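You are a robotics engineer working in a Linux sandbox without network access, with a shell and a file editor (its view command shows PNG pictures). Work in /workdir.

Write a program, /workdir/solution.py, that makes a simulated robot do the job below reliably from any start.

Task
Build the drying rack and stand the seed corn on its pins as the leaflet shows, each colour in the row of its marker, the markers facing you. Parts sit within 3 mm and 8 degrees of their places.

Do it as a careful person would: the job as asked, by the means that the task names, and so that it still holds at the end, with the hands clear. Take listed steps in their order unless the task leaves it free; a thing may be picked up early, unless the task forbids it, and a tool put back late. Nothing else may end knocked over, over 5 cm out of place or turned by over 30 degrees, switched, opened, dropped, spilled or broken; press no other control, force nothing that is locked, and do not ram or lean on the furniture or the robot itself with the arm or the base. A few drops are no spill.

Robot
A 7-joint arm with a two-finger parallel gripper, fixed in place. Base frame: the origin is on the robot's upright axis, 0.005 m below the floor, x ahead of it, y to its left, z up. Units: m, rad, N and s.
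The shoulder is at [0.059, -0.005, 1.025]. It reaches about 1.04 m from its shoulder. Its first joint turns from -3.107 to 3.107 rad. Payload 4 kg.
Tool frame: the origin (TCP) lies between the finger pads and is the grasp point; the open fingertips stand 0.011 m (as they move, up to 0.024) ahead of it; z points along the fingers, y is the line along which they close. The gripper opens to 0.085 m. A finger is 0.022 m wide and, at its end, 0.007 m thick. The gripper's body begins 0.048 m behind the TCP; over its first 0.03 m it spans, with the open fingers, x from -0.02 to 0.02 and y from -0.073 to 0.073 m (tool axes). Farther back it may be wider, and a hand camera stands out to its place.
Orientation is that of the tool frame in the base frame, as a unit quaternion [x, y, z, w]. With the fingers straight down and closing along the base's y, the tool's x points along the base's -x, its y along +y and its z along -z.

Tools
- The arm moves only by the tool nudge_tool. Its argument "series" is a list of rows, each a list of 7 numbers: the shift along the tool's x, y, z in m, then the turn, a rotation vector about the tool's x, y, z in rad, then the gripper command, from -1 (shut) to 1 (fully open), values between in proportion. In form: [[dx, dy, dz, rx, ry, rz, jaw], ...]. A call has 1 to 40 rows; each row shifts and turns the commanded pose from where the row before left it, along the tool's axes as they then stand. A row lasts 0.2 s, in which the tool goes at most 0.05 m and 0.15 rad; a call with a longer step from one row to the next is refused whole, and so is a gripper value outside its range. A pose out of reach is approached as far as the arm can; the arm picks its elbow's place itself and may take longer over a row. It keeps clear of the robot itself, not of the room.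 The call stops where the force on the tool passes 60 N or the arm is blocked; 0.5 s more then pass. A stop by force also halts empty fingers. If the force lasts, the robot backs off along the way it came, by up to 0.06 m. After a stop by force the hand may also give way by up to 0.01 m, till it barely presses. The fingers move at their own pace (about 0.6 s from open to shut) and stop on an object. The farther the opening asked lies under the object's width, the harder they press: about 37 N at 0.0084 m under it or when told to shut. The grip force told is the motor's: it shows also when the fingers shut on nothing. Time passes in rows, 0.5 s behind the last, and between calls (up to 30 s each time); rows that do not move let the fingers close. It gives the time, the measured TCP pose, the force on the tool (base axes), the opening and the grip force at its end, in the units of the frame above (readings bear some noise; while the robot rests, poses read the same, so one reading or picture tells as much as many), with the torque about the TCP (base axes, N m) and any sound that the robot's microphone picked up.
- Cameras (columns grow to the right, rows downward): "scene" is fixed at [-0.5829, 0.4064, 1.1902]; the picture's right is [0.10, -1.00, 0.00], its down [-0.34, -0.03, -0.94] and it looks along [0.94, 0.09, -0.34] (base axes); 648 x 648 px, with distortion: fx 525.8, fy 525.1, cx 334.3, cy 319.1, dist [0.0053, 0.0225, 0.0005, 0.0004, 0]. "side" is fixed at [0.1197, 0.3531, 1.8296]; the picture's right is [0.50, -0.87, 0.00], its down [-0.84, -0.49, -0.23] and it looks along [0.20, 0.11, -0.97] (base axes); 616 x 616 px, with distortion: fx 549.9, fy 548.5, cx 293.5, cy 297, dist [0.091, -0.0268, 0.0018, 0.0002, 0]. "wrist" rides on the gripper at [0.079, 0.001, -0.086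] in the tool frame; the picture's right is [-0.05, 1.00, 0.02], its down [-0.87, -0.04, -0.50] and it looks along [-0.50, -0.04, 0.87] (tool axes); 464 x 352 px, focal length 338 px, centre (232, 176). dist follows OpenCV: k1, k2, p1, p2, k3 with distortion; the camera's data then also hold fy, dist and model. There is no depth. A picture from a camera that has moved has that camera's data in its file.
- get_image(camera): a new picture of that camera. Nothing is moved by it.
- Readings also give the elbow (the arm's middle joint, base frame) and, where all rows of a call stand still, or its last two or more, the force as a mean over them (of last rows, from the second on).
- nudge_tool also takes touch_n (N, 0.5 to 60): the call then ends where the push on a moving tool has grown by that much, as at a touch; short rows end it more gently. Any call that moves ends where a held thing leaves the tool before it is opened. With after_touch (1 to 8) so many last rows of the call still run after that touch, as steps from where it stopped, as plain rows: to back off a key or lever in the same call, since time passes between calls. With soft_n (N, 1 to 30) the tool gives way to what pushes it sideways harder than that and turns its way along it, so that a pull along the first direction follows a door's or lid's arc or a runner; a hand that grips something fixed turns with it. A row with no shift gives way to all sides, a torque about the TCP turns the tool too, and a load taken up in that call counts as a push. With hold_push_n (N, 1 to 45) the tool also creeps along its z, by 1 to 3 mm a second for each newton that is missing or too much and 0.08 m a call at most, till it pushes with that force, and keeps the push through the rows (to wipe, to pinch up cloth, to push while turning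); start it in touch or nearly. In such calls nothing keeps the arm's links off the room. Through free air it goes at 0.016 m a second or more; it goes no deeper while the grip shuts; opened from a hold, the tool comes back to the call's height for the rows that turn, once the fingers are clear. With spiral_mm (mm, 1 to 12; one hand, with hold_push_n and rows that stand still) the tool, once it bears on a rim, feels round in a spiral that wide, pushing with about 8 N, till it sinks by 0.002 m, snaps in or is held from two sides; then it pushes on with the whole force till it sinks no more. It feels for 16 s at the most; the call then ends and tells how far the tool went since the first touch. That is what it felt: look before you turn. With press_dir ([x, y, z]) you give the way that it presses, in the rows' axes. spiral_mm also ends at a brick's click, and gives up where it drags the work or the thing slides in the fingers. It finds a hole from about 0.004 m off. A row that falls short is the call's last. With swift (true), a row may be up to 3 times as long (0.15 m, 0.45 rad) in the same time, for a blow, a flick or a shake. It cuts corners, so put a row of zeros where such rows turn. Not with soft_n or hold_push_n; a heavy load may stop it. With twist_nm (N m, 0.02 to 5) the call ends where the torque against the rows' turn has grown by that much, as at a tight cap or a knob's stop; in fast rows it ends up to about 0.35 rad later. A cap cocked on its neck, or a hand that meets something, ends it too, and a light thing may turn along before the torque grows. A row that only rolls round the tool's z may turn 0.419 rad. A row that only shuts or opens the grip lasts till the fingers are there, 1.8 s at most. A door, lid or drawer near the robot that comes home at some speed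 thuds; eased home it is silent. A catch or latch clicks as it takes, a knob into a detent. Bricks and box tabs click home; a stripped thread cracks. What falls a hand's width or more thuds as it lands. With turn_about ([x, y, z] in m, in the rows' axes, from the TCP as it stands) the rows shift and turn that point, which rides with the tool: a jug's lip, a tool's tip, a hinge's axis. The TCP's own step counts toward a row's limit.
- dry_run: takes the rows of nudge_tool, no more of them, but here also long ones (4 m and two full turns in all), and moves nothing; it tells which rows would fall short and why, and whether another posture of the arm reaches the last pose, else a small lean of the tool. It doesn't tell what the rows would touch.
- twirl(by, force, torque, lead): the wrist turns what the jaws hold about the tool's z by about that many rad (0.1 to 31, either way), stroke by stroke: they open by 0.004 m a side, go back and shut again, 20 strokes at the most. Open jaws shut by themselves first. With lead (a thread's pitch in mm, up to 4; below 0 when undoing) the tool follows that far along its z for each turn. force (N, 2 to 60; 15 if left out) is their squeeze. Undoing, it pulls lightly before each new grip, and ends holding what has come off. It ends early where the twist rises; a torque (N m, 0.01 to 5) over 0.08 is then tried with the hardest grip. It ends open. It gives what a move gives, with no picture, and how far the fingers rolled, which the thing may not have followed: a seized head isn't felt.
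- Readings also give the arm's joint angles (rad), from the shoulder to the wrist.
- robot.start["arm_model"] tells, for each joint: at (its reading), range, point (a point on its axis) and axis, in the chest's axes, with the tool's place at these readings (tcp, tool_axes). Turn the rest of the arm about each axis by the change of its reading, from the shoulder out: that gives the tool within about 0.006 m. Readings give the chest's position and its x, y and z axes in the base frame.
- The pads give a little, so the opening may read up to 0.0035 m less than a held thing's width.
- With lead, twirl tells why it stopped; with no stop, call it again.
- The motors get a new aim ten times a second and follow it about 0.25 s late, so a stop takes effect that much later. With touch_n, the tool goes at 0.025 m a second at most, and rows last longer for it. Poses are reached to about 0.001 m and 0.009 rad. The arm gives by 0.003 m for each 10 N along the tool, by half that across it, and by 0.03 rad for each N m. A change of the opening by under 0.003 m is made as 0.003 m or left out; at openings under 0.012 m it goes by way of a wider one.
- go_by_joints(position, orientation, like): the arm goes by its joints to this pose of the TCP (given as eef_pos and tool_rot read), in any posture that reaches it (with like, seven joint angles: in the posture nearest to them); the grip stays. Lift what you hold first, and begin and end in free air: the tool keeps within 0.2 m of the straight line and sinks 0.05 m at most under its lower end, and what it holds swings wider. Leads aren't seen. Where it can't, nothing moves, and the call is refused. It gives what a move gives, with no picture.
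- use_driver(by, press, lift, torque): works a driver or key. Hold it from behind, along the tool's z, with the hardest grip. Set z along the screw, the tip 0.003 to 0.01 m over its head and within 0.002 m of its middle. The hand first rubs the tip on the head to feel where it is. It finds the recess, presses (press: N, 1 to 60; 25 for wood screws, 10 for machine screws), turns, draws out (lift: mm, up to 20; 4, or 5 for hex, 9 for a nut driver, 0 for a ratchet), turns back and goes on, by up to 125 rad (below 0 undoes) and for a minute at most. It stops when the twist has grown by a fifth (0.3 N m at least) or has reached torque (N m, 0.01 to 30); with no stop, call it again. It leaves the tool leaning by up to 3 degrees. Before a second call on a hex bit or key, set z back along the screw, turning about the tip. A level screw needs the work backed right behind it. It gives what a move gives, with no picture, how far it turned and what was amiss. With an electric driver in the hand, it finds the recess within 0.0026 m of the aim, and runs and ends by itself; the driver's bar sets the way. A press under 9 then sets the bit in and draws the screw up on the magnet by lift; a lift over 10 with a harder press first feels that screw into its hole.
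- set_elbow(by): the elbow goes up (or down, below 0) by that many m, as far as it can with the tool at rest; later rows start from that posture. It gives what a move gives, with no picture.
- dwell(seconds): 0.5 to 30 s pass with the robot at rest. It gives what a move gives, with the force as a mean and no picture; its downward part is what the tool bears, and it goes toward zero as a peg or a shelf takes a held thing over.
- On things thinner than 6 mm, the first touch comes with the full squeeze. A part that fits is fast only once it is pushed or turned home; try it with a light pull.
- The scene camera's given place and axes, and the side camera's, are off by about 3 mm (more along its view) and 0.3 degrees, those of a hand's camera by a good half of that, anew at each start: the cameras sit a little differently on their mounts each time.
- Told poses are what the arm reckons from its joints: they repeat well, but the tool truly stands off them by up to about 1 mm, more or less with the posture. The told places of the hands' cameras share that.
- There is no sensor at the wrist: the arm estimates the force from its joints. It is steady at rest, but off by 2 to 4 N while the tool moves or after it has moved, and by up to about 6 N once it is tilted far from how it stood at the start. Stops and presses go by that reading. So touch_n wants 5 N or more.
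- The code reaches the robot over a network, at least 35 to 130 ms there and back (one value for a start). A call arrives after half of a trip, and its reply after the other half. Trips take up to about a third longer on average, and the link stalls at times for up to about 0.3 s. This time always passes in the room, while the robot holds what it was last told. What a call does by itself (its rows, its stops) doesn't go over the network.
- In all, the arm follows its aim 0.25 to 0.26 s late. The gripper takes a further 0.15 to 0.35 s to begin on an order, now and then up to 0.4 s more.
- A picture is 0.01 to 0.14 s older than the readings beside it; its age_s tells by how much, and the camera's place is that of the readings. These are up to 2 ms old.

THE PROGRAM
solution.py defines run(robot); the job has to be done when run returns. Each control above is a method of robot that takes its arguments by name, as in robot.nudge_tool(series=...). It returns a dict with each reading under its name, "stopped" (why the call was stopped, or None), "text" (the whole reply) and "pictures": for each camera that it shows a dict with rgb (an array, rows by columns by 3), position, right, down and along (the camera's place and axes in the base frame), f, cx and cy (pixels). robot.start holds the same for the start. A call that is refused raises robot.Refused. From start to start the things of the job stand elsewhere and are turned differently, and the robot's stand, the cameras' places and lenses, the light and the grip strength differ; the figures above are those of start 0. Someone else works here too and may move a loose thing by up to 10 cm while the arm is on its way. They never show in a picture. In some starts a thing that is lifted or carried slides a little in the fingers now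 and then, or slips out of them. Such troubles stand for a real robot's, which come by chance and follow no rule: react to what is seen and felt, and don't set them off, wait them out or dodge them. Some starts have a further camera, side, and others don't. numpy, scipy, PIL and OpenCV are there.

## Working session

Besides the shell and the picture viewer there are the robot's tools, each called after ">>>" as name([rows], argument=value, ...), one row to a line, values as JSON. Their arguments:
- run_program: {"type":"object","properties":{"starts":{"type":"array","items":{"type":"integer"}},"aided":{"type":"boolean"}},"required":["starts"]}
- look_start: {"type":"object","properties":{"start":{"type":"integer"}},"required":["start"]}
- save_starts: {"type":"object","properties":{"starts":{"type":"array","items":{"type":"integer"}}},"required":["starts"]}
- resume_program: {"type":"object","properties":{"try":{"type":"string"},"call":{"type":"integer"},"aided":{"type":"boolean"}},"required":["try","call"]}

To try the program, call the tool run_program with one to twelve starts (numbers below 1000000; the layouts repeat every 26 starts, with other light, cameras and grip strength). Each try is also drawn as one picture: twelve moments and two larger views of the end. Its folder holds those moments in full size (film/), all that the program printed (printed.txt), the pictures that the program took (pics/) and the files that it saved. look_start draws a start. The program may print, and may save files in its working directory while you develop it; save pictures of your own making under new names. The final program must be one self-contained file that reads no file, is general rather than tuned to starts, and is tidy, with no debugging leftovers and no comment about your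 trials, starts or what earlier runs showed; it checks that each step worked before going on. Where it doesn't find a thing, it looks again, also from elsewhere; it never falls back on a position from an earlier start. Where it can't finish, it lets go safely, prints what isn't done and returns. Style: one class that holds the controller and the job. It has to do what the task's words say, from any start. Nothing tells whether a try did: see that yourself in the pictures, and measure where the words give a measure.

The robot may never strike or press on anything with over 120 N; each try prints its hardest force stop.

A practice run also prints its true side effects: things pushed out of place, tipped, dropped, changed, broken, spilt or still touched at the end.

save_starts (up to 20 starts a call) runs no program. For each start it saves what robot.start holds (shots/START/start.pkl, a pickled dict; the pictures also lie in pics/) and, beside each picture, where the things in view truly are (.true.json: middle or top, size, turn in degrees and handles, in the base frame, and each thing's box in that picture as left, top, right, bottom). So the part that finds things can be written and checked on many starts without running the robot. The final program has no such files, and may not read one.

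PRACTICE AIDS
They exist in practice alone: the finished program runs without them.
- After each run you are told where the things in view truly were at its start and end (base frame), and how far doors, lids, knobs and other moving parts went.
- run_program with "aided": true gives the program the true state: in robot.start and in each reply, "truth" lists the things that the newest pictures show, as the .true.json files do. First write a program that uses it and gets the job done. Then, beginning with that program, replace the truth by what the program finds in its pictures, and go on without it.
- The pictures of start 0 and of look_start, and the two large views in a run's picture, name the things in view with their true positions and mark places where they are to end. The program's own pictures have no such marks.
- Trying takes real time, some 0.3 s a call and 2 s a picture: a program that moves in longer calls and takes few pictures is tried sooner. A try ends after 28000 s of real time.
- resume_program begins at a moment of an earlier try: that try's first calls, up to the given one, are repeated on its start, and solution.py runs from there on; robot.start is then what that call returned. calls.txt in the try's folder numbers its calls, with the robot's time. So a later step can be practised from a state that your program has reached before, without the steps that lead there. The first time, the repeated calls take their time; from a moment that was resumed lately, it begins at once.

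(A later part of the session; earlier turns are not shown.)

```bash
cd /workdir && cat src/40_find.py src/50_scene.py
```

```text
    # ------------------------------------------------------------------ searching

    def chart(self, centre, half, cell):
        """A level grid round a point: columns to the robot's right, rows away from it."""
        axes = turn((bearing(centre - self.shoulder) - np.pi / 2) * Z)
        frame = pose((*centre[:2], 0), axes) @ pose((-half[0], -half[1], 0))
        return SimpleNamespace(frame=frame, cell=cell, size=tuple(int(2 * h / cell) for h in half), layers={})

    def flatten(self, view, image, chart, height):
        """An image of a view as it lies on a chart at some height."""
        local = inverse(self.camera(view)) @ shifted(chart.frame, height * Z)
        lens = np.array([[view.f, 0, view.centre[0]], [0, view.f, view.centre[1]], [0, 0, 1]])
        warp = lens @ local[:3, [0, 1, 3]] * (chart.cell, chart.cell, 1)
        return cv2.warpPerspective(image, warp, chart.size, flags=cv2.WARP_INVERSE_MAP | cv2.INTER_LINEAR)

    def layer(self, name, views, chart, height):
        """The views' mean of one of their maps on a level plane. What truly lies that high comes out sharp."""
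        level = round(height / (2 * chart.cell))
        if (name, level) not in chart.layers:
            total = 0
            for view in views:
                if name == "seen":
                    image = view.free
                elif name in ("cos", "sin"):
                    angle = 2 * bearing(chart.frame[:3, :3].T @ view.told[:3, 0]) - (name == "sin") * np.pi / 2
                    image = (self.maps(view)["edges"] * complex(np.exp(1j * angle))).real * view.free
                    image = cv2.GaussianBlur(image, (0, 0), 400 * chart.cell - 0.6)
                else:
                    image = view.free * np.prod([self.maps(view)[word] for word in name.split()], axis=0)
                total = total + self.flatten(view, image, chart, 2 * chart.cell * level)
            if name != "seen":
                total = total / (self.layer("seen", views, chart, height) + 0.4)
            chart.layers[name, level] = total
        return chart.layers[name, level]

    def sweep(self, part, views, chart, count):
        """Slides and turns a part, which rests over the origin, across a chart. Gives its likeliest poses."""
        shape = self.shapes[part.kind]
        above = SimpleNamespace(told=pose(50 * Z, FINGERS_DOWN), f=50 * 300.0, centre=np.zeros(2))
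        points, along = self.outline(part, above, [])
        points, along = points[abs(along[:, 2]) < 0.4], along[abs(along[:, 2]) < 0.4]
        core = self.core(part)
        filling = part.colour + " busy" * (part.kind == "ear")
        (columns, rows), step = chart.size, 2 * chart.cell / shape.radius

        def gather(terms, yaw):
            total = np.zeros((rows, columns), np.float32)
            for name, point, weight in terms:
                i, j = np.clip(np.rint((axes @ point)[:2] / chart.cell), 1 - np.array(chart.size), np.array(chart.size) - 1).astype(int)
                into = total[max(0, -j):rows - max(0, j), max(0, -i):columns - max(0, i)]
                field = self.layer(name, views, chart, point[2])
                cv2.scaleAdd(field[max(0, j):rows + min(0, j), max(0, i):columns + min(0, i)], weight, into, into)
            return total

        period = SYMMETRY[part.kind] * DEG if part.pose[2, 2] > 0.9 else 2 * np.pi
        best, best_yaw = np.zeros((2, rows, columns), np.float32)
        for yaw in np.arange(0, period, max(step, 15 * DEG * (part.kind == "ear"))):
            axes = turn(yaw * Z)
            normals = -np.exp(2j * (bearing(along.T) + yaw)) / len(points)
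            edges = gather([*zip(repeat("cos"), points, normals.real), *zip(repeat("sin"), points, normals.imag)], yaw)
            filled = gather(zip(repeat(filling), core, repeat(1 / len(core))), yaw)
            score = (edges + 0.3 * (part.kind in ("ear", "leaflet"))) * filled ** 2
            best_yaw[score > best] = yaw
            best = np.maximum(best, score)
        peaks = np.argwhere((best == cv2.dilate(best, np.ones((7, 7)))) & (best > 0.02))
        peaks = sorted(peaks, key=lambda peak: -best[tuple(peak)])[:count]
        return [chart.frame @ pose((i * chart.cell, j * chart.cell, 0), turn(best_yaw[j, i] * Z)) @ part.pose
                for j, i in peaks]

    def sight(self, part, view):
        """The share of a part that lies open to a view."""
        points, eye = self.skin(part)[::7], self.camera(view)[:3, 3]
        seen = sample(view.free, self.project(view, points)) > 0.99
        if seen.any():
            seen &= self.in_the_open(points, eye, self.neighbours(part, 0.1))
        return seen.mean()

    def refit(self, part, views, slack=3.0, level=False):
        """Fits a part, which may be off by some mm, to the views that show it best; if level, it keeps
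        its height and tilt. Gives how sure it is that the part is there, from 0 to 1."""
        shape, upright = self.shapes[part.kind], part.pose[2, 2] > 0.98
        sights = [self.sight(part, view) for view in views]
        views = [views[i] for i in np.argsort(sights)[::-1][:5] if sights[i] > 0.2]
        if not views:
            return 0.0
        shift = slack * np.array([2 if part.colour == "wood" else 1, 1, 1])
        if level:
            spin = 1e-3 if part.kind == "ear" and upright else slack * MM / shape.radius / DEG
            shift[2], tilt, axes = 0.3, (0.1, 0.1, spin), turn(bearing(part.pose[:3, 0]) * Z)
        else:
            half, axes = np.ptp(shape.skin, axis=0) / 2, part.pose[:3, :3]
            tilt = np.minimum(slack * MM / np.sqrt(half @ half - half ** 2) / DEG, 8)
            if upright:
                tilt[:2] = np.minimum(tilt[:2], slack / 2)
            if part.kind == "ear":
                tilt[2] = 1e-3
        return self.fit([part], views, shift, tilt, axes) * np.sqrt(self.filled(part, views))

    def locate(self, part, views):
        """Like refit. But a part that rests on level ground, as most do, takes its height and tilt from that."""
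        score = self.refit(part, views)
        free, swing, middle = part.pose, self.nearest_rest(part), self.middle(part)
        part.pose = pose(middle, swing) @ shifted(free, -middle)
        gap = self.headroom(np.array([(*middle[:2], self.skin(part)[:, 2].min())]), base=True)
        if norm(turn_of(swing)) < 9 * DEG and -11 * MM < gap < 5 * MM:
            part.pose = shifted(part.pose, -gap * Z)
            rested = self.refit(part, views, level=True)
            if rested > score - 0.07 + 15 * min(gap, 0):
                return max(rested, score)
        part.pose = free
        return score

    def filled(self, part, views):
        """How far the inside of a part's outline has the part's colour."""
        core, shares = self.core(part), [0.5]
        for view in views:
            pixels = self.project(view, core)
            seen = (sample(view.free, pixels) > 0.99) & self.in_the_open(core, view.told[:3, 3], self.neighbours(part, 0.1))
            shares += list(sample(self.maps(view)[part.colour], pixels)[seen])
        return np.mean(shares)

    def overlaps(self, part, leeway=4 * MM):
        return any(self.distance(other, self.skin(part)).min() < -leeway
                   or self.distance(other, self.core(part)).min() < 2 * MM
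                   or self.distance(part, self.core(other)).min() < -leeway for other in self.neighbours(part, 0))

    def hunt(self, kind, colour, count, views, chart, rests, least, slack=3.0):
        """Searches views for so many more parts of a kind and colour that rest in one of some poses,
        give or take some mm, and adds those that it is sure of."""
        guesses = []
        for rest in rests:
            places = self.sweep(self.new_part(kind, rest, colour), views, chart, 40)
            parts = (self.new_part(kind, place, colour) for place in places)
            guesses += islice((part for part in parts if not self.overlaps(part, 12 * MM)),
                              min(3 + 3 * count, 100 // len(rests) + count - 1))
        guesses += [self.new_part(kind, self.seat_pose(seat) @ pose(axes=turn(yaw / 2 * Z)), colour)
                    for seat in self.open_seats() if seat.kind == kind for yaw in (YAWS if kind == "marker" else [0])]

        def rate(part):
            if slack > 3:
                self.refit(part, views, slack)
            return self.refit(part, views) * min(1, 0.6 + 0.2 * sum(self.sight(part, view) for view in views))

        found = []
        for score, part in sorted(zip(map(rate, guesses), guesses), key=lambda pair: -pair[0]):
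            if len(found) < count and score > max(least, self.proof_needed(part)) and not self.overlaps(part):
                found.append(part)
                self.parts.append(part)
        return found

    def proof_needed(self, part):
        """Among things that are no part of the job, a likeness has to be closer."""
        foreign = self.floor and sample(self.floor.foreign, self.cells(self.middle(part))) > 0.5
        return VERY_SURE if foreign else SURE

    # ------------------------------------------------------------------ what is where

    def find_base(self):
        """Looks along an arc, first where the room's camera points, till it finds the base.
        The base then gives the table's height, the kit's size and the camera's seat."""
        scene = self.robot.start["pictures"]["scene"]
        eye, along = np.array(scene["position"]), np.array(scene["along"])
        middle = self.azimuth(eye + along * (TABLE_HEIGHTS.mean() - eye[2]) / along[2])
        for azimuth in middle + np.array([0, -0.7, 0.3, -1.5, 1.0]):
            spots = [self.spot(azimuth + aside, 0.55, TABLE_HEIGHTS.mean()) for aside in (-0.45, 0, 0.45)]
            views = [self.look_at(spot, 0.5) for spot in spots]
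            self.balance_white(views)
            chart = self.chart(spots[1], (0.4, 0.3), 4 * MM)
            guesses = [place for height in TABLE_HEIGHTS
                       for place in self.sweep(self.new_part("base", pose(height * Z)), views, chart, 1)]
            if guesses and self.measure_base(max(guesses, key=lambda place: self.try_base(place, views)[0]), views):
                return
        raise RuntimeError("the rack's base was not found")

    def balance_white(self, views):
        """Takes the brightest things in the views, the mats and the leaflet, for white."""
        pixels = np.vstack([view.rgb[view.free > 0][::17] for view in views])
        low, high = np.percentile(pixels.min(1), (85, 97))
        self.white = np.median(pixels[(pixels.min(1) >= low) & (pixels.min(1) <= high)], axis=0)

    def try_base(self, place, views):
        """Fits the base afresh from a guess. Gives the views' support and the base."""
        self.uncalibrate()
        base = self.new_part("base", place)
        return self.calibrate(base, views), base

    def measure_base(self, place, views):
        """Measures a guessed base from close by. False if it is none."""
        support, base = self.try_base(place, views)
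        if support > 0.65:
            self.table, middle = base.pose[2, 3], self.middle(base)
            views = [self.look_at(middle, 0.4)]
            for height, roll in ((0.22, -2.2), (0.16, -0.8), (0.22, 0.8), (0.16, 2.2)):
                views.append(self.look_from(pose(middle + height * Z, tool_axes(self.azimuth(middle) + roll))))
            self.fit([base], views, (8, 8, 1), (0.01, 0.01, 2))
            if self.calibrate(base, views) > 0.7:
                self.base, self.table, self.parts = base, base.pose[2, 3], [base]
                return True
        self.uncalibrate()
        return False

    def uncalibrate(self):
        self.camera_fix, self.table = np.eye(4), TABLE_HEIGHTS.max()
        self.set_scale(USUAL_SCALE)

    def scan(self, reaches=(0.42, 0.6, 0.78), count=6):
        """Views of the whole work area, from arcs round the shoulder; each time from other places."""
        middle = self.azimuth(self.middle(self.base)) - 0.15 * np.sin(2 * self.scans)
        self.scans += 1
        angles = np.linspace(middle - 0.9, min(middle + 0.8, LEFTMOST), count)
        return [self.look_at(self.spot(angle, reach, self.table), 0.45)
                for arc, reach in enumerate(reaches) for angle in angles[::(-1) ** arc]]

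    def survey(self):
        """Finds the leaflet, the loose parts and the mats."""
        middle = self.middle(self.base)
        away = heading(self.azimuth(middle))
        views = self.scan((0.52, 0.75), 7)
        self.balance_white(views)
        behind = middle + 0.32 * away + 0.1 * Z
        for asides in ((0.08, -0.08), (-0.3, 0.3)):
            slanted = [self.look_at(behind, 0.45, 0.75, aside) for aside in asides]
            chart, standing = self.chart(behind, (0.7, 0.35), 5 * MM), self.resting("leaflet", np.eye(3), self.table)
            found = self.hunt("leaflet", "white", 1, views + slanted, chart, [standing], 0.7)
            if found:
                self.leaflet = found[0]
                break
        else:
            raise RuntimeError("the leaflet was not found")
        for least, afresh in ((VERY_SURE, False), (0.6, False), (0.6, True)):
            if self.missing():
                views = self.scan() if afresh else views
                self.complete(views, middle, WORK_AREA, least)
                self.map_floor(views)

    def missing(self):
        counts = [(kind, colour, count - sum((p.kind, p.colour) == (kind, colour) for p in self.parts))
                  for kind, colour, count in KIT]
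        return [entry for entry in counts if entry[2]]

    def complete(self, views, centre, half, least, fallen=False):
        """Searches views for the parts that are missing: resting on the table, a mat or the base,
        or else fallen on other things."""
        chart = self.chart(centre, half, (3 if fallen else 2) * MM)
        grounds = (0, MAT_HEIGHT) + (BASE_TOP * self.mm,) * bool(self.seats)
        for kind, colour, count in self.missing():
            ways = list(product(RESTS[kind] + PROPPED.get(kind, ()), [0], grounds))
            if fallen:
                ways += [(roll, pitch, height * MM) for roll, pitch, height in product(*TUMBLES[kind])]
            rests = [self.resting(kind, turn(pitch * DEG * Y) @ turn(roll * DEG * X), self.table + ground)
                     for roll, pitch, ground in ways]
            self.hunt(kind, colour, count, views, chart, rests, least, 7 if fallen else 3)
            chart.layers = {key: layer for key, layer in chart.layers.items() if key[0] in ("seen", "cos", "sin")}

    def search(self, views, centre=None):
        """Searches views for parts that were lost, round a point or else all over the work area."""
        area = (self.middle(self.base), WORK_AREA) if centre is None else (centre, (0.3, 0.3))
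        self.complete(views, *area, VERY_SURE)
        self.complete(views, *area, 0.55 if centre is None else 0.62, fallen=True)

    def inspect(self, target):
        """Looks at a place from three sides and brings the loose parts there up to date.
        What is no longer where it was is searched for, in ever wider circles."""
        slant = 0.4 if norm((target - self.shoulder)[:2]) > 0.55 else -0.4
        views = [self.look_at(target, 0.3, *way) for way in ((0, 0.06), (0, -0.06), (slant, 0))]
        before, gone = self.missing(), []
        for part in self.loose():
            if sum(self.sight(part, view) for view in views) > 1.4 or norm(self.middle(part) - target) < 0.03:
                if self.locate(part, views) < self.proof_needed(part):
                    gone.append(part)
        if not gone:
            return views
        self.parts = [part for part in self.parts if not any(part is other for other in gone)]
        centre = np.append(self.middle(gone[0])[:2], self.table)
        away = heading(self.azimuth(centre))
        wider = views + [self.look_at(centre + out * away, 0.42, aside=aside)
                         for out, aside in ((-0.04, -0.1), (0.08, 0), (-0.04, 0.1))]
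        self.search(wider, centre)
        if any(entry not in before for entry in self.missing()):
            self.search(self.scan())
        return views

    def loose(self):
        return [part for part in self.parts if part.kind not in ("base", "leaflet") and not part.seat]

    def rack(self):
        return [self.base] + [part for part in self.parts if part.seat]

    def track_rack(self, views, slack=2.0):
        """Follows the rack, which stands loose on the table, in new views. False if it isn't there."""
        before = [part.pose for part in self.rack()]
        if self.fit(self.rack(), views, (slack, slack, 0.3), (0.01, 0.01, slack / 3)) > SURE:
            return True
        for part, place in zip(self.rack(), before):
            part.pose = place
        return False

    def find_rack(self):
        """Looks at the rack from above, and searches for it if it has been moved."""
        middle = self.middle(self.base)
        views = [self.look_at(middle, 0.42, aside=aside) for aside in (-0.07, 0.07)]
        if self.track_rack(views, 4):
            return views
        views += [self.look_at(middle + out * heading(self.azimuth(middle)), 0.5) for out in (-0.06, 0.08)]
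        model = self.new_part("base", pose(self.table * Z))
        for place in self.sweep(model, views, self.chart(middle, (0.35, 0.35), 3 * MM), 4):
            if place[:3, 0] @ self.base.pose[:3, 0] < 0:
                place = place @ HALF_TURN
            move = place @ inverse(self.base.pose)
            for part in self.rack():
                part.pose = move @ part.pose
            if self.track_rack(views, 4):
                return views
            for part in self.rack():
                part.pose = inverse(move) @ part.pose
        raise RuntimeError("the rack was not found again")

    def cells(self, points):
        """The places of points on the floor's chart, as (column, row)."""
        return carry(inverse(self.floor.frame), points)[..., :2] / self.floor.cell

    def footprint(self, clouds):
        """The cells of the floor's chart that lie under some clouds of points."""
        mask = np.zeros(self.floor.size[::-1], np.uint8)
        for points in clouds:
            cv2.fillConvexPoly(mask, cv2.convexHull(self.cells(points).round().astype(np.int32)), 1)
        return mask

    def gaps(self, mask):
        """Each cell's signed distance from the marked cells."""
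        return ((ndimage.distance_transform_edt(mask == 0) - ndimage.distance_transform_edt(mask))
                * self.floor.cell).astype(np.float32)

    def map_floor(self, views):
        """Charts the job's mats, those of other things, and the table as far as it lies between the parts."""
        floor = self.floor = self.chart(self.middle(self.base), WORK_AREA, 2 * MM)
        rows, columns = np.indices(floor.size[::-1]) * floor.cell
        floor.places = carry(floor.frame, np.stack([columns, rows, np.full_like(rows, self.table)], -1))
        things = [self.skin(part) for part in self.parts]
        outside = self.gaps(self.footprint([np.vstack(things)]))
        white = self.layer("white", views, floor, self.table + MAT_HEIGHT) > 0.45
        white &= self.gaps(self.footprint(map(self.skin, (self.base, self.leaflet)))) > 5 * MM
        white = ndimage.binary_opening(white, iterations=2)
        bridges = self.gaps(self.footprint(self.skin(part) for part in self.parts if part.kind == "rail")) < 0.01
        labels, count = ndimage.label(white & (outside < 0.09) | bridges)
        own, others = [], []
        for patch in (white & (labels == number + 1) for number in range(count)):
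            if patch.sum() > 1500 and outside[patch].mean() < 0.01:
                square = cv2.boxPoints(cv2.minAreaRect(floor.places[patch][:, :2].astype(np.float32)))
                own.append(np.pad(square, ((0, 0), (0, 1))))
            elif patch.sum() > 300:
                others.append(floor.places[patch])
        floor.mats, floor.table = self.footprint(own + others), self.footprint([np.vstack(things + own)])
        beyond = self.gaps(floor.table) > 0.01
        floor.foreign = (beyond & (self.gaps(white & beyond) < 0.03)).astype(np.float32)
        floor.heights = (MAT_HEIGHT * (self.gaps(floor.mats) < 3 * MM)).astype(np.float32)
        floor.places[..., 2] += floor.heights
        floor.bare = np.zeros(floor.size[::-1], bool)
        for view in views:
            self.note_bare_ground(view)

    def note_bare_ground(self, view):
        """Marks the cells in which a view shows no sharp edge: no peg, holder, cable or rim."""
        smooth = cv2.erode(self.maps(view)["smooth"] * view.free, np.ones((7, 7)))
        self.floor.bare |= self.flatten(view, smooth, self.floor, self.table + MAT_HEIGHT) > 0.99

    def read_colours(self, groups, view):
        """Which of three groups of ears on the leaflet is which colour, and by how much that reading leads."""
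        shifts, patch = np.array(list(product(range(-6, 7, 2), (-3, 0, 3)))), list(product((-1, 1), range(-4, 5, 2)))
        places = np.array(groups)[:, :, None] + patch + shifts[:, None, None, None]
        pixels = self.project(view, carry(self.leaflet.pose, self.on_sheet(places.reshape(-1, 2)) * MM))
        if sample(view.free, pixels).min() < 0.9:
            return None, 0.0
        tints = -np.diff(np.log(sample(view.rgb, pixels) + 8)).reshape(len(shifts), 3, -1, 2).mean(2)
        tints -= tints.mean(1, keepdims=True)
        scores = {order: (tints * [heading(COLOURS[colour][0] * DEG)[:2] for colour in order]).sum((1, 2)).max()
                  for order in permutations(COLOURS)}
        best, second = sorted(scores, key=scores.get, reverse=True)[:2]
        return best, scores[best] - scores[second]

    def read_leaflet(self):
        """The colours of the rows from front to back, and the order in which their ears go on."""
        centre = carry(self.leaflet.pose, self.on_sheet([(SHEET[0] * 0.6, SHEET[1] * 0.35)])[0] * MM)
        readings = []
        for aside in (0, -0.05, 0.05, -0.02):
            view = self.look_at(centre, 0.38, 0.75, aside)
            self.fit([self.leaflet], [view], 2, 0.3)
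            (rows, lead), (steps, other_lead) = (self.read_colours(s, view) for s in (PICTURED_ROWS, STEP_ICONS))
            if rows and steps and (min(lead, other_lead) > 0.1 or (rows, steps) in readings):
                return rows, steps
            readings.append((rows, steps))
        raise RuntimeError("the leaflet's colours could not be read")
```

```bash
cd /workdir && cat src/60_plan.py
```

```text
    # ------------------------------------------------------------------ planning

    def headroom(self, points, base=False):
        """How high the lowest of some points is over the table, the mats and, if asked, the base."""
        ground = sample(self.floor.heights, self.cells(points)) if self.floor else 0
        if base:
            over = (abs(carry(inverse(self.base.pose), points)[:, :2]) < np.multiply(BASE_HALF, self.mm)).all(1)
            ground = np.where(over, BASE_TOP * self.mm, ground)
        return (points[:, 2] - self.table - ground).min()

    def clearance(self, tool, opening, own=None, hold=None):
        """The gap between the hand and everything but its own part, up to 0.04 m. With a hold,
        that part counts with the hand. Little room over the ground is enough."""
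        boxes, into = self.hand_boxes(opening), inverse(tool)
        points = carry(tool, corners(boxes))
        if hold is not None:
            points = np.vstack([points, carry(tool @ inverse(hold), self.shapes[own.kind].skin)])
        gap = min(0.04, 4 * (self.headroom(points) - 0.5 * MM))
        low, high = points.min(0) - 0.04, points.max(0) + 0.04
        for part in self.parts:
            skin = self.skin(part)
            if part is not own and (skin.max(0) > low).all() and (skin.min(0) < high).all():
                near = skin[((skin > low) & (skin < high)).all(1)]
                gap = min(self.distance(part, points).min(), box_distance(carry(into, near), boxes).min(initial=gap))
        return gap

    def grasps(self, part):
        """Ways to hold a part as it rests, each with the tool's pose in the part's frame and a cost."""
        shape, grasps = self.shapes[part.kind], []
        up = part.pose[2, :3]
        for x, z, width, across, cost in GRIP_PLACES[part.kind]:
            face = turn(np.copysign(np.pi / 2, -up[1]) * (across == "z") * X)
            rolls = np.array([0, 180]) * DEG + (across == "x") * np.pi / 2
            if part.kind == "ear":
                rolls = np.arange(0, 360, 15) * DEG + bearing(up) * (up[2] < 0.98)
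            width *= self.mm
            for roll, pitch in product(rolls, PITCHES):
                axes = face @ turn(roll * Z) @ turn(pitch * Y) @ FINGERS_DOWN
                lean = np.arccos(np.clip(-up @ axes[:, 2], -1, 1))
                if lean > MOST_LEAN or abs(up @ axes[:, 1]) > 0.52:
                    continue
                tips = np.array([x, 0, z]) * self.mm + GRIP_DEPTH * axes[:, 2]
                ends = tips + np.array(list(product((-0.011, 0.011), (-width / 2 - 0.011, 0, width / 2 + 0.011), [0]))) @ axes.T
                lack = max(0, 2.5 * MM - self.headroom(carry(part.pose, ends), base=True))
                hold = pose(tips + lack * up - finger_tip(width) * axes[:, 2], axes)
                if lack < 14 * MM and box_distance(carry(inverse(hold), shape.skin), self.hand_boxes(width + 0.01)).min() > 2 * MM:
                    grasps.append(SimpleNamespace(hold=hold, width=width, cost=cost + 40 * lack))
        return grasps

    def effort(self, tool):
        """The cost of working at a tool pose, for the arm's reach and the hand's lean."""
        lean = np.arccos(np.clip(-tool[2, 2], -1, 1))
        if lean > MOST_LEAN:
            return np.inf
        strain = max(self.strain(tool), self.strain(shifted(tool, 0.07 * Z)))
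        return strain ** 2 + lean ** 2 + 0.3 * lean if strain < 1 else np.inf

    def plan(self, part, goals, least=0.5 * MM):
        """The cheapest way to take a part and set it down at one of some poses, or None."""
        known = {}

        def measure(what, tool, *more):
            key = (what.__name__, (tool.round(3) + 0.0).tobytes())
            if key not in known:
                known[key] = what(tool, *more)
            return known[key]

        def tightness(gap):
            return 3 * max(0, 1 - gap / (9 * MM)) ** 2 if gap > least else np.inf

        pairs = []
        for grasp in self.grasps(part):
            failures = sum(np.allclose(part.pose @ grasp.hold, tool, atol=0.015) for tool in self.failed_grasps)
            cost = grasp.cost + failures + measure(self.effort, part.pose @ grasp.hold)
            if cost < np.inf:
                pairs += [(cost + measure(self.effort, goal @ grasp.hold), grasp, goal) for goal in goals]
        best, lowest = None, np.inf
        for cost, grasp, goal in sorted(pairs, key=lambda pair: pair[0]):
            if cost >= lowest:
                break
            gap = measure(self.clearance, part.pose @ grasp.hold, grasp.width + FINGER_PLAY, part)
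            cost += tightness(gap)
            if cost < lowest:
                cost += tightness(measure(self.clearance, goal @ grasp.hold, grasp.width + FINGER_PLAY, part))
            if cost < lowest:
                best, lowest = SimpleNamespace(part=part, grasp=grasp, goal=goal, gap=gap, cost=cost), cost
        return best

    def free_places(self, part, stance, keep_off=()):
        """Finds a few spots within easy reach and with much room round them. Gives for each the
        poses in which a part, turned to a stance, rests there on bare and level ground."""
        floor, places, skin = self.floor, self.floor.places, self.shapes[part.kind].skin
        rest = self.resting(part.kind, stance, 0)
        foot = skin[carry(rest, skin)[:, 2] < 8 * MM]
        level = self.gaps(~floor.bare | (floor.table == 0) | (abs(self.gaps(floor.mats)) < 3 * MM))
        room = self.gaps(self.footprint([*keep_off, *(self.skin(other) for other in self.parts if other is not part)]))
        score = (np.minimum(room, 0.12) + np.minimum(level, 0.04) - 0.04 * norm(places - self.middle(part))
                 - 0.5 * np.maximum(abs(norm((places - self.shoulder)[..., :2]) - 0.56) - 0.05, 0))
        score[(level < 0.014) | (room < 0.026)] = -np.inf
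        turned = [pose(axes=turn(yaw * Z)) @ rest for yaw in YAWS]
        found = [[self.base.pose @ pose(BASE_TOP * self.mm * Z) @ place for place in turned]] * (part.kind == "side")
        while len(found) < 6 and score.max() > -np.inf:
            spot = places[np.unravel_index(score.argmax(), score.shape)]
            fitting = [place for place in pose(spot) @ turned
                       if sample(level, self.cells(carry(place, foot))).min() > 2 * MM
                       and sample(room, self.cells(carry(place, skin))).min() > 0.012]
            found += [fitting] * bool(fitting)
            score[norm(places - spot) < (0.08 if fitting else 0.025)] = -np.inf
        return found

    def stands(self, part, keep_off=()):
        """Free places for a part to stand in. A side that lies flat is stood on its high end first,
        and a rail that has rolled over only has to be rolled most of the way back."""
        lying = np.round(part.pose[2, 1])
        stance = {"side": abs(lying) * 90 * Y, "rail": lying * 25 * X}.get(part.kind, 0 * Z)
        return self.free_places(part, turn(stance * DEG), keep_off)

    def first_plan(self, part, places):
        return next(filter(None, (self.plan(part, goals) for goals in places)), None)

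    def plan_aside(self, part, keep_off=()):
        """A way to set a part down in the open: upright, or else so that it can be stood up next."""
        before, places = part.pose, self.stands(part, keep_off)
        plan, plans = self.first_plan(part, places), []
        if before[2, 2] > 0.9 or plan and plan.goal[2, 2] > 0.9:
            return plan
        if not plan:
            places = self.free_places(part, self.nearest_rest(part) @ before[:3, :3], keep_off)
        for plan in filter(None, (self.plan(part, [goal]) for goal in chain(*places[:3]))):
            part.pose = plan.goal
            then = self.first_plan(part, self.stands(part, keep_off)[:2])
            part.pose = before
            plan.cost += 3 + (then.cost if then else 20)
            plans.append(plan)
        return min(plans, key=lambda plan: plan.cost, default=None)

    def plan_room(self, part, goals):
        """A way to set aside something that is in a part's way: best the one thing without which the
        part can be taken. A rail is cleared before it is lifted out."""
        def frees(other):
            parts, self.parts = self.parts, [kept for kept in self.parts if kept is not other]
            plan = self.plan(part, goals) or self.plan_aside(part)
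            self.parts = parts
            return plan

        gaps = [(self.distance(part, self.skin(other)).min(), other) for other in self.neighbours(part, 0.06)]
        near = [other for gap, other in sorted(gaps, key=lambda pair: pair[0]) if gap < 0.06]
        small = [other for other in near if other.colour in COLOURS]
        rails = [other for other in near if other.kind == "rail" and self.middle(other)[2] > self.middle(part)[2]]
        loads = [seat.part for rail in rails[:1] for seat in self.seats
                 if seat.part and any(needed.part is rail for needed in seat.needs)]
        choices = chain(filter(frees, small), loads or rails[:1], small)
        return next(filter(None, map(self.plan_aside, choices)), None)

    def plan_base_path(self, angle):
        """Poses that turn the base by about an angle, sliding it clear of what stands round it,
        and their cost. Ears and markers in the way cost less, as they can be set aside."""
        small = [part for part in self.loose() if part.colour in COLOURS]
        large = [part for part in self.loose() if part.colour not in COLOURS] + [self.leaflet]
        fixed = np.minimum(self.gaps(self.floor.mats) + 3 * MM, self.gaps(self.footprint(map(self.skin, large))))
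        movable = self.gaps(self.footprint(map(self.skin, small)))
        beyond, centre = self.gaps(self.floor.table), self.base.pose[:3, 3]
        rim = self.skin(self.base)[self.shapes["base"].skin[:, 2] < MM] - centre
        steps = np.arange(-20, 21) * 4 * MM
        shifts = np.stack(np.meshgrid(steps, steps, [0], indexing="ij"), -1)[:, :, 0]
        yaws = np.concatenate([np.zeros(4), np.sign(angle) * np.arange(0, abs(angle) + FACING / 2, 5 * DEG)])
        stride = -0.05 * np.hypot(*np.mgrid[-3:4, -3:4]) ** 1.5
        costs, totals = [np.where(norm(shifts) < MM, 0.0, 1e6)], [np.full(shifts.shape[:2], np.inf)]
        for yaw in yaws[1:]:
            cells = self.cells(centre + shifts[:, :, None] + rim @ turn(yaw * Z).T)
            overhang = np.maximum(sample(beyond, cells).max(-1), 0)
            cost = (8 * np.maximum(0, 1 - sample(fixed, cells).min(-1) / 0.016) ** 2 + (overhang / 0.06) ** 4
                    + 4 * np.clip(1 - sample(movable, cells).min(-1) / 0.02, 0, 0.65) ** 2)
            costs.append(ndimage.grey_erosion(costs[-1], structure=stride) + cost)
            totals.append(costs[-1] + 40 * norm(shifts) + 1000 * overhang + 12 * ((yaw - angle) / FACING) ** 2
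                          + 1e6 * (abs(yaw - angle) > 0.8 * FACING))
        last, i, j = np.unravel_index(np.argmin(totals), np.shape(totals))
        path = []
        for k in range(last, 0, -1):
            path.append(pose(centre + shifts[i, j], turn(yaws[k] * Z) @ self.base.pose[:3, :3]))
            before = np.pad(costs[k - 1], 3, constant_values=np.inf)[i:i + 7, j:j + 7] - stride
            i, j = np.add((i - 3, j - 3), np.unravel_index(before.argmin(), before.shape))
        return np.min(totals), path[::-1]
```

```bash
cd /workdir && cat src/70_job.py
```

```text
    # ------------------------------------------------------------------ handling

    def pick(self, plan):
        """Takes a part and lifts it, after a last look from right above it."""
        part, grasp = plan.part, plan.grasp
        tips = carry(part.pose @ grasp.hold, finger_tip(grasp.width) * Z)
        skin = self.skin(part)
        depth = skin[norm((skin - tips)[:, :2]) < 0.05, 2].max() - tips[2] + 0.012
        opening = grasp.width + FINGER_PLAY + np.clip(plan.gap - 2 * MM, 0, 0.01)
        self.travel(shifted(part.pose @ grasp.hold, max(depth, 0.04) * Z), opening)
        self.confirm(part)
        tool = part.pose @ grasp.hold
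        self.move(shifted(tool, (depth - 6 * MM) * Z), 0.01)
        self.move(tool, 4 * MM, touch_n=9)
        if self.tool[2, 3] - tool[2, 3] < 5 * MM:
            self.grip(0)
            if abs(self.opening - grasp.width) < 0.2 * grasp.width + 2 * MM:
                self.held, self.hold = part, inverse(part.pose) @ self.tool
                self.hold = self.centred(self.hold, grasp.hold)
                part.width, part.origin = self.opening, part.pose
                if part.seat:
                    part.seat.part = part.seat = None
                self.rise(0.025, 5 * MM)
                self.rise(0.045)
                self.check_hold()
                return
            self.grip(opening)
        self.failed_grasps.append(tool)
        self.rise(depth + 0.02)
        raise RuntimeError(f"the fingers did not get hold of the {self.name(part)}")

    def confirm(self, part):
        """A last look at a part. One that is in doubt again after it was found unmoved counts as there."""
        before = part.pose
        if self.refit(part, [self.look()], 1.5, level=True) < 0.8 * SURE:
            part.pose, part.doubted = before, not part.doubted
            if part.doubted:
                self.rise(0.05)
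                self.unsure.append(self.middle(part))
                raise RuntimeError(f"the {self.name(part)} is no longer where it was")

    @staticmethod
    def centred(hold, planned):
        """A hold after the fingers have drawn the part to their middle and squared it."""
        off = inverse(planned) @ hold
        return planned @ pose(off[:3, 3] * (1, 0, 1), turn(turn_of(off) * Y))

    def see_hold(self, view, trust=0.2):
        """Checks how the part sits between the fingers: about as before, slid down, or else far from that.
        One view tells little about depth, so a change has to fit it better by the given trust. An ear
        shows too vague an outline from there, and is left to the touch."""
        part, before = self.held, self.held.pose
        if part.kind == "ear":
            return
        contact, axes = carry(self.tool, (finger_tip(self.opening) - GRIP_DEPTH) * Z), level_axes(self.tool)
        fits = [(SURE, before)]
        for shift, tilt, firm, doubt in (((1, 0.4, 3), 2, 6, 0), ((0.5, 0.4, 6), 1, 1, 0.6), ((5, 0.4, 6), 8, 1, 1)):
            part.pose = before
            support = self.fit([part], [view], shift, (0.7, tilt, 0.3), axes, contact, firm)
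            if doubt in (0, 1) or part.pose[2, 3] < before[2, 3] - 2 * MM:
                fits.append((support - doubt * trust, part.pose))
        part.pose = max(fits, key=lambda fit: fit[0])[1]
        self.hold = inverse(part.pose) @ self.tool

    def lower(self, goal, depth, beyond=12 * MM):
        """Lowers the held part to a pose, feeling its way over the last stretch. Gives how far above it stopped."""
        for height in (0.02, 0.012):
            self.move(shifted(goal @ self.hold, (depth + height) * Z), 0.01)
        return self.press(goal, beyond)

    def press(self, goal, beyond=12 * MM):
        tool = goal @ self.hold
        self.move(shifted(tool, -beyond * Z), 2 * MM, touch_n=8)
        self.check_hold()
        return self.tool[2, 3] - tool[2, 3]

    def work_in(self, goal, depth):
        """Lowers a wooden part into its joint; if an end catches, it is eased to and fro. True if it went in."""
        short = self.lower(goal, depth)
        for way in (X, -X):
            if short > 2.6 * MM:
                aside = goal @ pose(EASING[self.held.kind] * way)
                self.move(shifted(aside @ self.hold, (short + 0.5 * MM) * Z), 2 * MM)
                short = self.press(aside)
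        return -10 * MM < short < 7.5 * MM

    def slip_on(self, goal, depth):
        """Lowers a part over its pin to just above the rail, so as not to jolt the rack. True if the pin went in."""
        return self.lower(goal, depth, -1.5 * MM) < depth / 2

    def release(self):
        part, self.held, self.hold = self.held, None, None
        gap = self.clearance(self.tool, self.opening + FINGER_PLAY, part)
        self.grip(self.opening + FINGER_PLAY + np.clip(gap, 2 * MM, 0.01))
        self.rise(0.02, 5 * MM)
        self.rise(max(0.02, self.skin(part)[:, 2].max() + 0.045 - self.tool[2, 3]))

    def set_down(self, goal):
        self.travel(shifted(goal @ self.hold, 0.04 * Z))
        self.see_hold(self.look())
        self.lower(goal, 0.012)
        self.release()

    def let_go(self):
        """Sets down a part that is still in the hand: in the open, where it came from, or else right below."""
        if not self.held:
            return
        part, goals = self.held, [self.held.origin]
        if part.kind != "side":
            stands = [goal for goal in chain(*self.stands(part))
                      if self.clearance(goal @ self.hold, self.opening + 0.01, part) > 6 * MM]
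            goals = sorted(stands, key=lambda goal: self.effort(goal @ self.hold))[:1] + goals
        for goal in goals:
            try:
                return self.set_down(goal)
            except RuntimeError as trouble:
                print(f"While setting a part down: {trouble}.")
                if not self.held:
                    return
        self.move(shifted(self.tool, -(self.headroom(self.skin(part)) + 5 * MM) * Z), 4 * MM, touch_n=8)
        self.release()

    def seat_pose(self, seat):
        """Where a seat is: on the base, or on the rail that bears its pin."""
        place = self.base.pose @ seat.pose
        if seat.colour in COLOURS and seat.needs[0].part:
            rail = seat.needs[0].part.pose
            pins = carry(rail, np.array([(x, 0, RAIL_TOP) for x in PIN_X]) * self.mm)
            place[:2, 3] = pins[norm(pins - place[:3, 3]).argmin(), :2]
        return place

    def insert(self, seat, turned):
        """Brings the held part to its seat and lets go once it is home. False if it won't go in."""
        depth, on_pin = ENTRY_DEPTH[seat.kind] * self.mm, seat.colour in COLOURS
        hover = (depth + HOVER[seat.kind]) * Z
        retries = [(0.2, heading(2.4 * seat.tries))] if on_pin else [(0.05, 0 * Y), (0.2, Y), (0.2, -Y)]
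        self.travel(shifted(self.seat_pose(seat) @ turned @ self.hold, hover))
        for trust, aside in [(0.2, 0 * Y)] + retries:
            view = self.look()
            self.see_hold(view, trust)
            if not self.track_rack([view], 1.5):
                raise RuntimeError("the rack is no longer where it was")
            if on_pin:
                self.fit([seat.needs[0].part], [view], (0.7, 0.5, 0.1), 0.05, self.base.pose[:3, :3])
            goal = self.seat_pose(seat) @ pose(2 * MM * aside) @ turned
            if (self.slip_on if on_pin else self.work_in)(goal, depth):
                self.release()
                return True
            self.move(shifted(goal @ self.hold, hover), 6 * MM)
        return False

    def seat_turns(self, seat):
        """The poses in which a part sits rightly in a seat."""
        return [self.seat_pose(seat) @ pose(axes=turn(yaw * DEG * Z)) for yaw in range(0, 360, SYMMETRY[seat.kind])]

    def check_seat(self, seat, part, views):
        """Notes whether a part sits in a seat, as the views show it."""
        place = max(self.seat_turns(seat), key=lambda place: place[:3, 0] @ part.pose[:3, 0])
        if part.colour == "wood":
            seen = self.fit([part], views, (3, 1.5, 2), (0.3 if part.kind == "rail" else 1, 1, 0.5), place[:3, :3])
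            off = self.core(part) - carry(place, self.shapes[part.kind].core)
            sits = norm(off[:, :2]).max() < 2.5 * MM and abs(off[:, 2]).max() < 3.2 * MM
        else:
            seen, off = self.refit(part, views, 3), inverse(place) @ part.pose
            angle = norm(swing_to(off[:3, 2]) if part.kind == "ear" else turn_of(off))
            sits = norm(off[:2, 3]) < 4 * MM and abs(off[2, 3]) < 9 * MM and angle < 5 * DEG
        sits = sits and seen > 0.8 * SURE
        seat.part, part.seat = (part, seat) if sits else (None, None)
        return sits

    # ------------------------------------------------------------------ the job

    def recover(self, trouble):
        """Frees the hand after a step went wrong, and looks at the places that are in doubt."""
        print(f"Trying again: {trouble}.")
        self.let_go()
        while self.unsure:
            self.inspect(self.unsure.pop())

    def facing_error(self):
        """The turn that would make the base's long side face the robot."""
        return wrap(self.azimuth(self.middle(self.base)) - bearing(self.base.pose[:3, 1]), np.pi)

    def face_base(self):
        """Turns the base to face the robot, if it doesn't; what is in its way is set aside first."""
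        for _ in range(10):
            try:
                self.find_rack()
                angle = self.facing_error()
                if abs(angle) < FACING:
                    break
                ways = [angle] + [angle - np.sign(angle) * np.pi] * int(abs(angle) > 50 * DEG)
                _, path = min(map(self.plan_base_path, ways), key=lambda way: way[0])
                swept = [self.new_part("base", place) for place in path]
                in_way = [part for part in self.loose() if part.colour in COLOURS
                          and min(self.distance(base, self.skin(part)).min() for base in swept[4:]) < 8 * MM]
                if in_way:
                    self.set_aside(in_way[0], [self.skin(base) for base in swept])
                else:
                    self.drag_base(path)
            except RuntimeError as trouble:
                self.recover(trouble)
        if self.base.pose[:3, 1] @ (self.middle(self.base) - self.shoulder) < 0:
            self.base.pose = self.base.pose @ HALF_TURN

    def set_aside(self, part, keep_off=()):
        self.inspect(self.middle(part))
        if any(part is other for other in self.parts):
            plan = self.plan_aside(part, keep_off)
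            if not plan:
                raise RuntimeError(f"there is no way to set the {self.name(part)} aside")
            self.pick(plan)
            self.set_down(plan.goal)

    def drag_base(self, path):
        """Slides the base through poses by its rim, one finger in a slot, watching how it follows."""
        opening = (BASE_HALF[0] - SLOT_X + SLOT_HALF[0]) * self.mm - 7.2 * MM
        grip_at = (SLOT_X * self.mm + 3.6 * MM + opening / 2, 0, BASE_TOP * self.mm - 6 * MM + finger_tip(opening))
        holds = [end @ pose(grip_at, tool_axes(yaw)) @ pose(0.035 * X)
                 for end in (np.eye(4), HALF_TURN) for yaw in (np.pi / 2, -np.pi / 2)]

        def cost(hold):
            tools = [place @ hold for place in path]
            return sum(min(self.effort(tool), 5) + 5 * (self.clearance(tool, opening, self.base) < 4 * MM) for tool in tools)

        hold = min(holds, key=cost)
        self.travel(shifted(self.base.pose @ hold, 0.04 * Z), opening)
        if not self.track_rack([self.look()], 1.5):
            raise RuntimeError("the base is no longer where it was")
        for height in (0.02, 0.01):
            self.move(shifted(self.base.pose @ hold, height * Z), 0.01)
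        self.move(self.base.pose @ hold, 2 * MM, touch_n=10)
        if self.tool[2, 3] - (self.base.pose @ hold)[2, 3] < 3 * MM:
            self.grip(0)
            self.rise(3 * MM)
            for place in path + path[-1:]:
                goal = place @ inverse(self.base.pose) @ self.tool
                goal[2, 3] = self.tool[2, 3]
                if np.allclose(goal, self.tool, atol=2 * MM):
                    continue
                if self.clearance(goal, opening, self.base) < 2 * MM or not self.move(goal, 5 * MM, touch_n=20):
                    break
                self.base.pose = place
                if self.fit([self.base], [self.look()], (2, 2, 0.5), (0.01, 0.01, 3), pivot=self.tool[:3, 3]) < SURE:
                    break
            self.rise(-3 * MM)
            self.grip(opening)
            self.move(pose(self.tool[:3, 3], (self.base.pose @ hold)[:3, :3]))
        self.rise(0.02, 5 * MM)
        self.rise(0.05)

    def lay_out_seats(self, rows, steps):
        """Lists the places of all parts on the base, in the leaflet's order."""
        def seat(kind, colour, position, needs, yaw=0.0):
            self.seats.append(SimpleNamespace(kind=kind, colour=colour, needs=needs, part=None, tries=0,
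                                              pose=pose(np.array(position) * self.mm, turn(yaw * Z))))
            return self.seats[-1]

        sides = [seat("side", "wood", (x, 0, SLOT_FLOOR), [], np.pi / 2) for x in (SLOT_X, -SLOT_X)]
        levels = SLOT_FLOOR + np.array(STEP_TOPS) - NOTCH_DEPTH - LAP_DEPTH
        rails = [seat("rail", "wood", (0, y, z), sides) for y, z in zip(NOTCH_X, levels)]
        for kind, pins in (("marker", PIN_X[:1]), ("ear", PIN_X[1:])):
            for colour, x in product(steps, pins):
                row = rows.index(colour)
                seat(kind, colour, (x, NOTCH_X[row], levels[row] + RAIL_TOP), [rails[row]])

    def parts_for(self, seat):
        """The loose parts that suit a seat, the nearest first."""
        parts = [part for part in self.loose() if (part.kind, part.colour) == (seat.kind, seat.colour)]
        return sorted(parts, key=lambda part: norm((part.pose - self.seat_pose(seat))[:3, 3]))

    def strays(self, seat):
        """Those of them that lie or stand within the rack."""
        into, half = inverse(self.base.pose), np.multiply(BASE_HALF, self.mm)
        return [part for part in self.parts_for(seat) if (abs(carry(into, self.middle(part))[:2]) < half).all()]

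    def found_seated(self, seat):
        """Takes a close look at a part that may sit in a seat already. True if it does."""
        def at_seat():
            return [part for part in self.parts_for(seat) if norm((part.pose - self.seat_pose(seat))[:3, 3]) < 0.015]

        if not at_seat():
            return False
        views = self.inspect(self.middle(at_seat()[0]))
        return bool(at_seat()) and self.track_rack(views) and self.check_seat(seat, at_seat()[0], views)

    def plan_for(self, seat):
        """The best next move toward filling a seat: straight there, to a place for a better grip,
        or one that makes room."""
        goals = self.seat_turns(seat) if all(other.part for other in seat.needs) else []
        reverse = [goal @ HALF_TURN for goal in goals if seat.kind == "side"]
        stages = (lambda part: self.plan(part, goals),
                  lambda part: self.plan(part, reverse) or self.plan_aside(part),
                  lambda part: self.plan_room(part, goals),
                  lambda part: self.plan(part, goals, -4 * MM))
        for stage in stages:
            plans = [plan for plan in map(stage, self.strays(seat)[:1] or self.parts_for(seat)) if plan]
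            if plans:
                return min(plans, key=lambda plan: plan.cost)
        seat.tries += 3
        self.unsure += [self.middle(part) for part in self.parts_for(seat)]
        raise RuntimeError(f"no {self.name(seat)} is within reach")

    def fill(self, seat):
        """Makes one move toward filling a seat, and checks how it came out."""
        if not self.parts_for(seat):
            seat.tries += 2
            self.search(self.scan())
        if self.found_seated(seat):
            return
        plan, seen = self.plan_for(seat), None
        for _ in range(4):
            if plan.part is not seen:
                seen = plan.part
                self.inspect(self.middle(seen))
                plan = self.plan_for(seat)
        turned = inverse(self.seat_pose(seat)) @ plan.goal
        self.pick(plan)
        if norm(turned[:3, 3]) > MM:
            self.set_down(plan.goal)
        elif self.insert(seat, turned):
            seat.part, plan.part.seat = plan.part, seat
            self.check_rack()
        else:
            raise RuntimeError(f"the {self.name(seat)} did not go home")

    def open_seats(self):
        """The empty seats that are ready for their parts."""
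        return [seat for seat in self.seats if not seat.part and seat.tries < MOST_TRIES
                and all(other.part for other in seat.needs)]

    def check_rack(self):
        """Looks whether the parts still sit, those that bear others excepted."""
        views = self.find_rack()
        bearing_seats = [id(needed) for seat in self.seats if seat.part for needed in seat.needs]
        for seat in self.seats:
            if seat.part and id(seat) not in bearing_seats:
                self.check_seat(seat, seat.part, views)

    def build(self):
        """Fills the seats in their order; but a part that has strayed into the rack is dealt with first."""
        while self.open_seats():
            urgent = [seat for seat in self.seats if not seat.part and seat.tries < MOST_TRIES and self.strays(seat)]
            seat = (urgent or self.open_seats())[0]
            seat.tries += 1
            try:
                self.fill(seat)
            except RuntimeError as trouble:
                self.recover(trouble)
                self.check_rack()

    def run(self):
        try:
            self.find_base()
            self.survey()
            self.lay_out_seats(*self.read_leaflet())
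            self.face_base()
            self.build()
        except (RuntimeError, self.robot.Refused) as trouble:
            print(f"Giving up: {trouble}.")
            self.let_go()
        undone = [self.name(seat) for seat in self.seats if not seat.part]
        if not self.seats:
            print("Not done: the rack is not built.")
        elif undone:
            print("Not in place:", ", ".join(undone))
        elif abs(self.facing_error()) > 1.5 * FACING:
            print("Not done: the rack is built, but does not face the robot.")
        else:
            print("The rack is built and filled.")


def run(robot):
    RackBuilder(robot).run()
```

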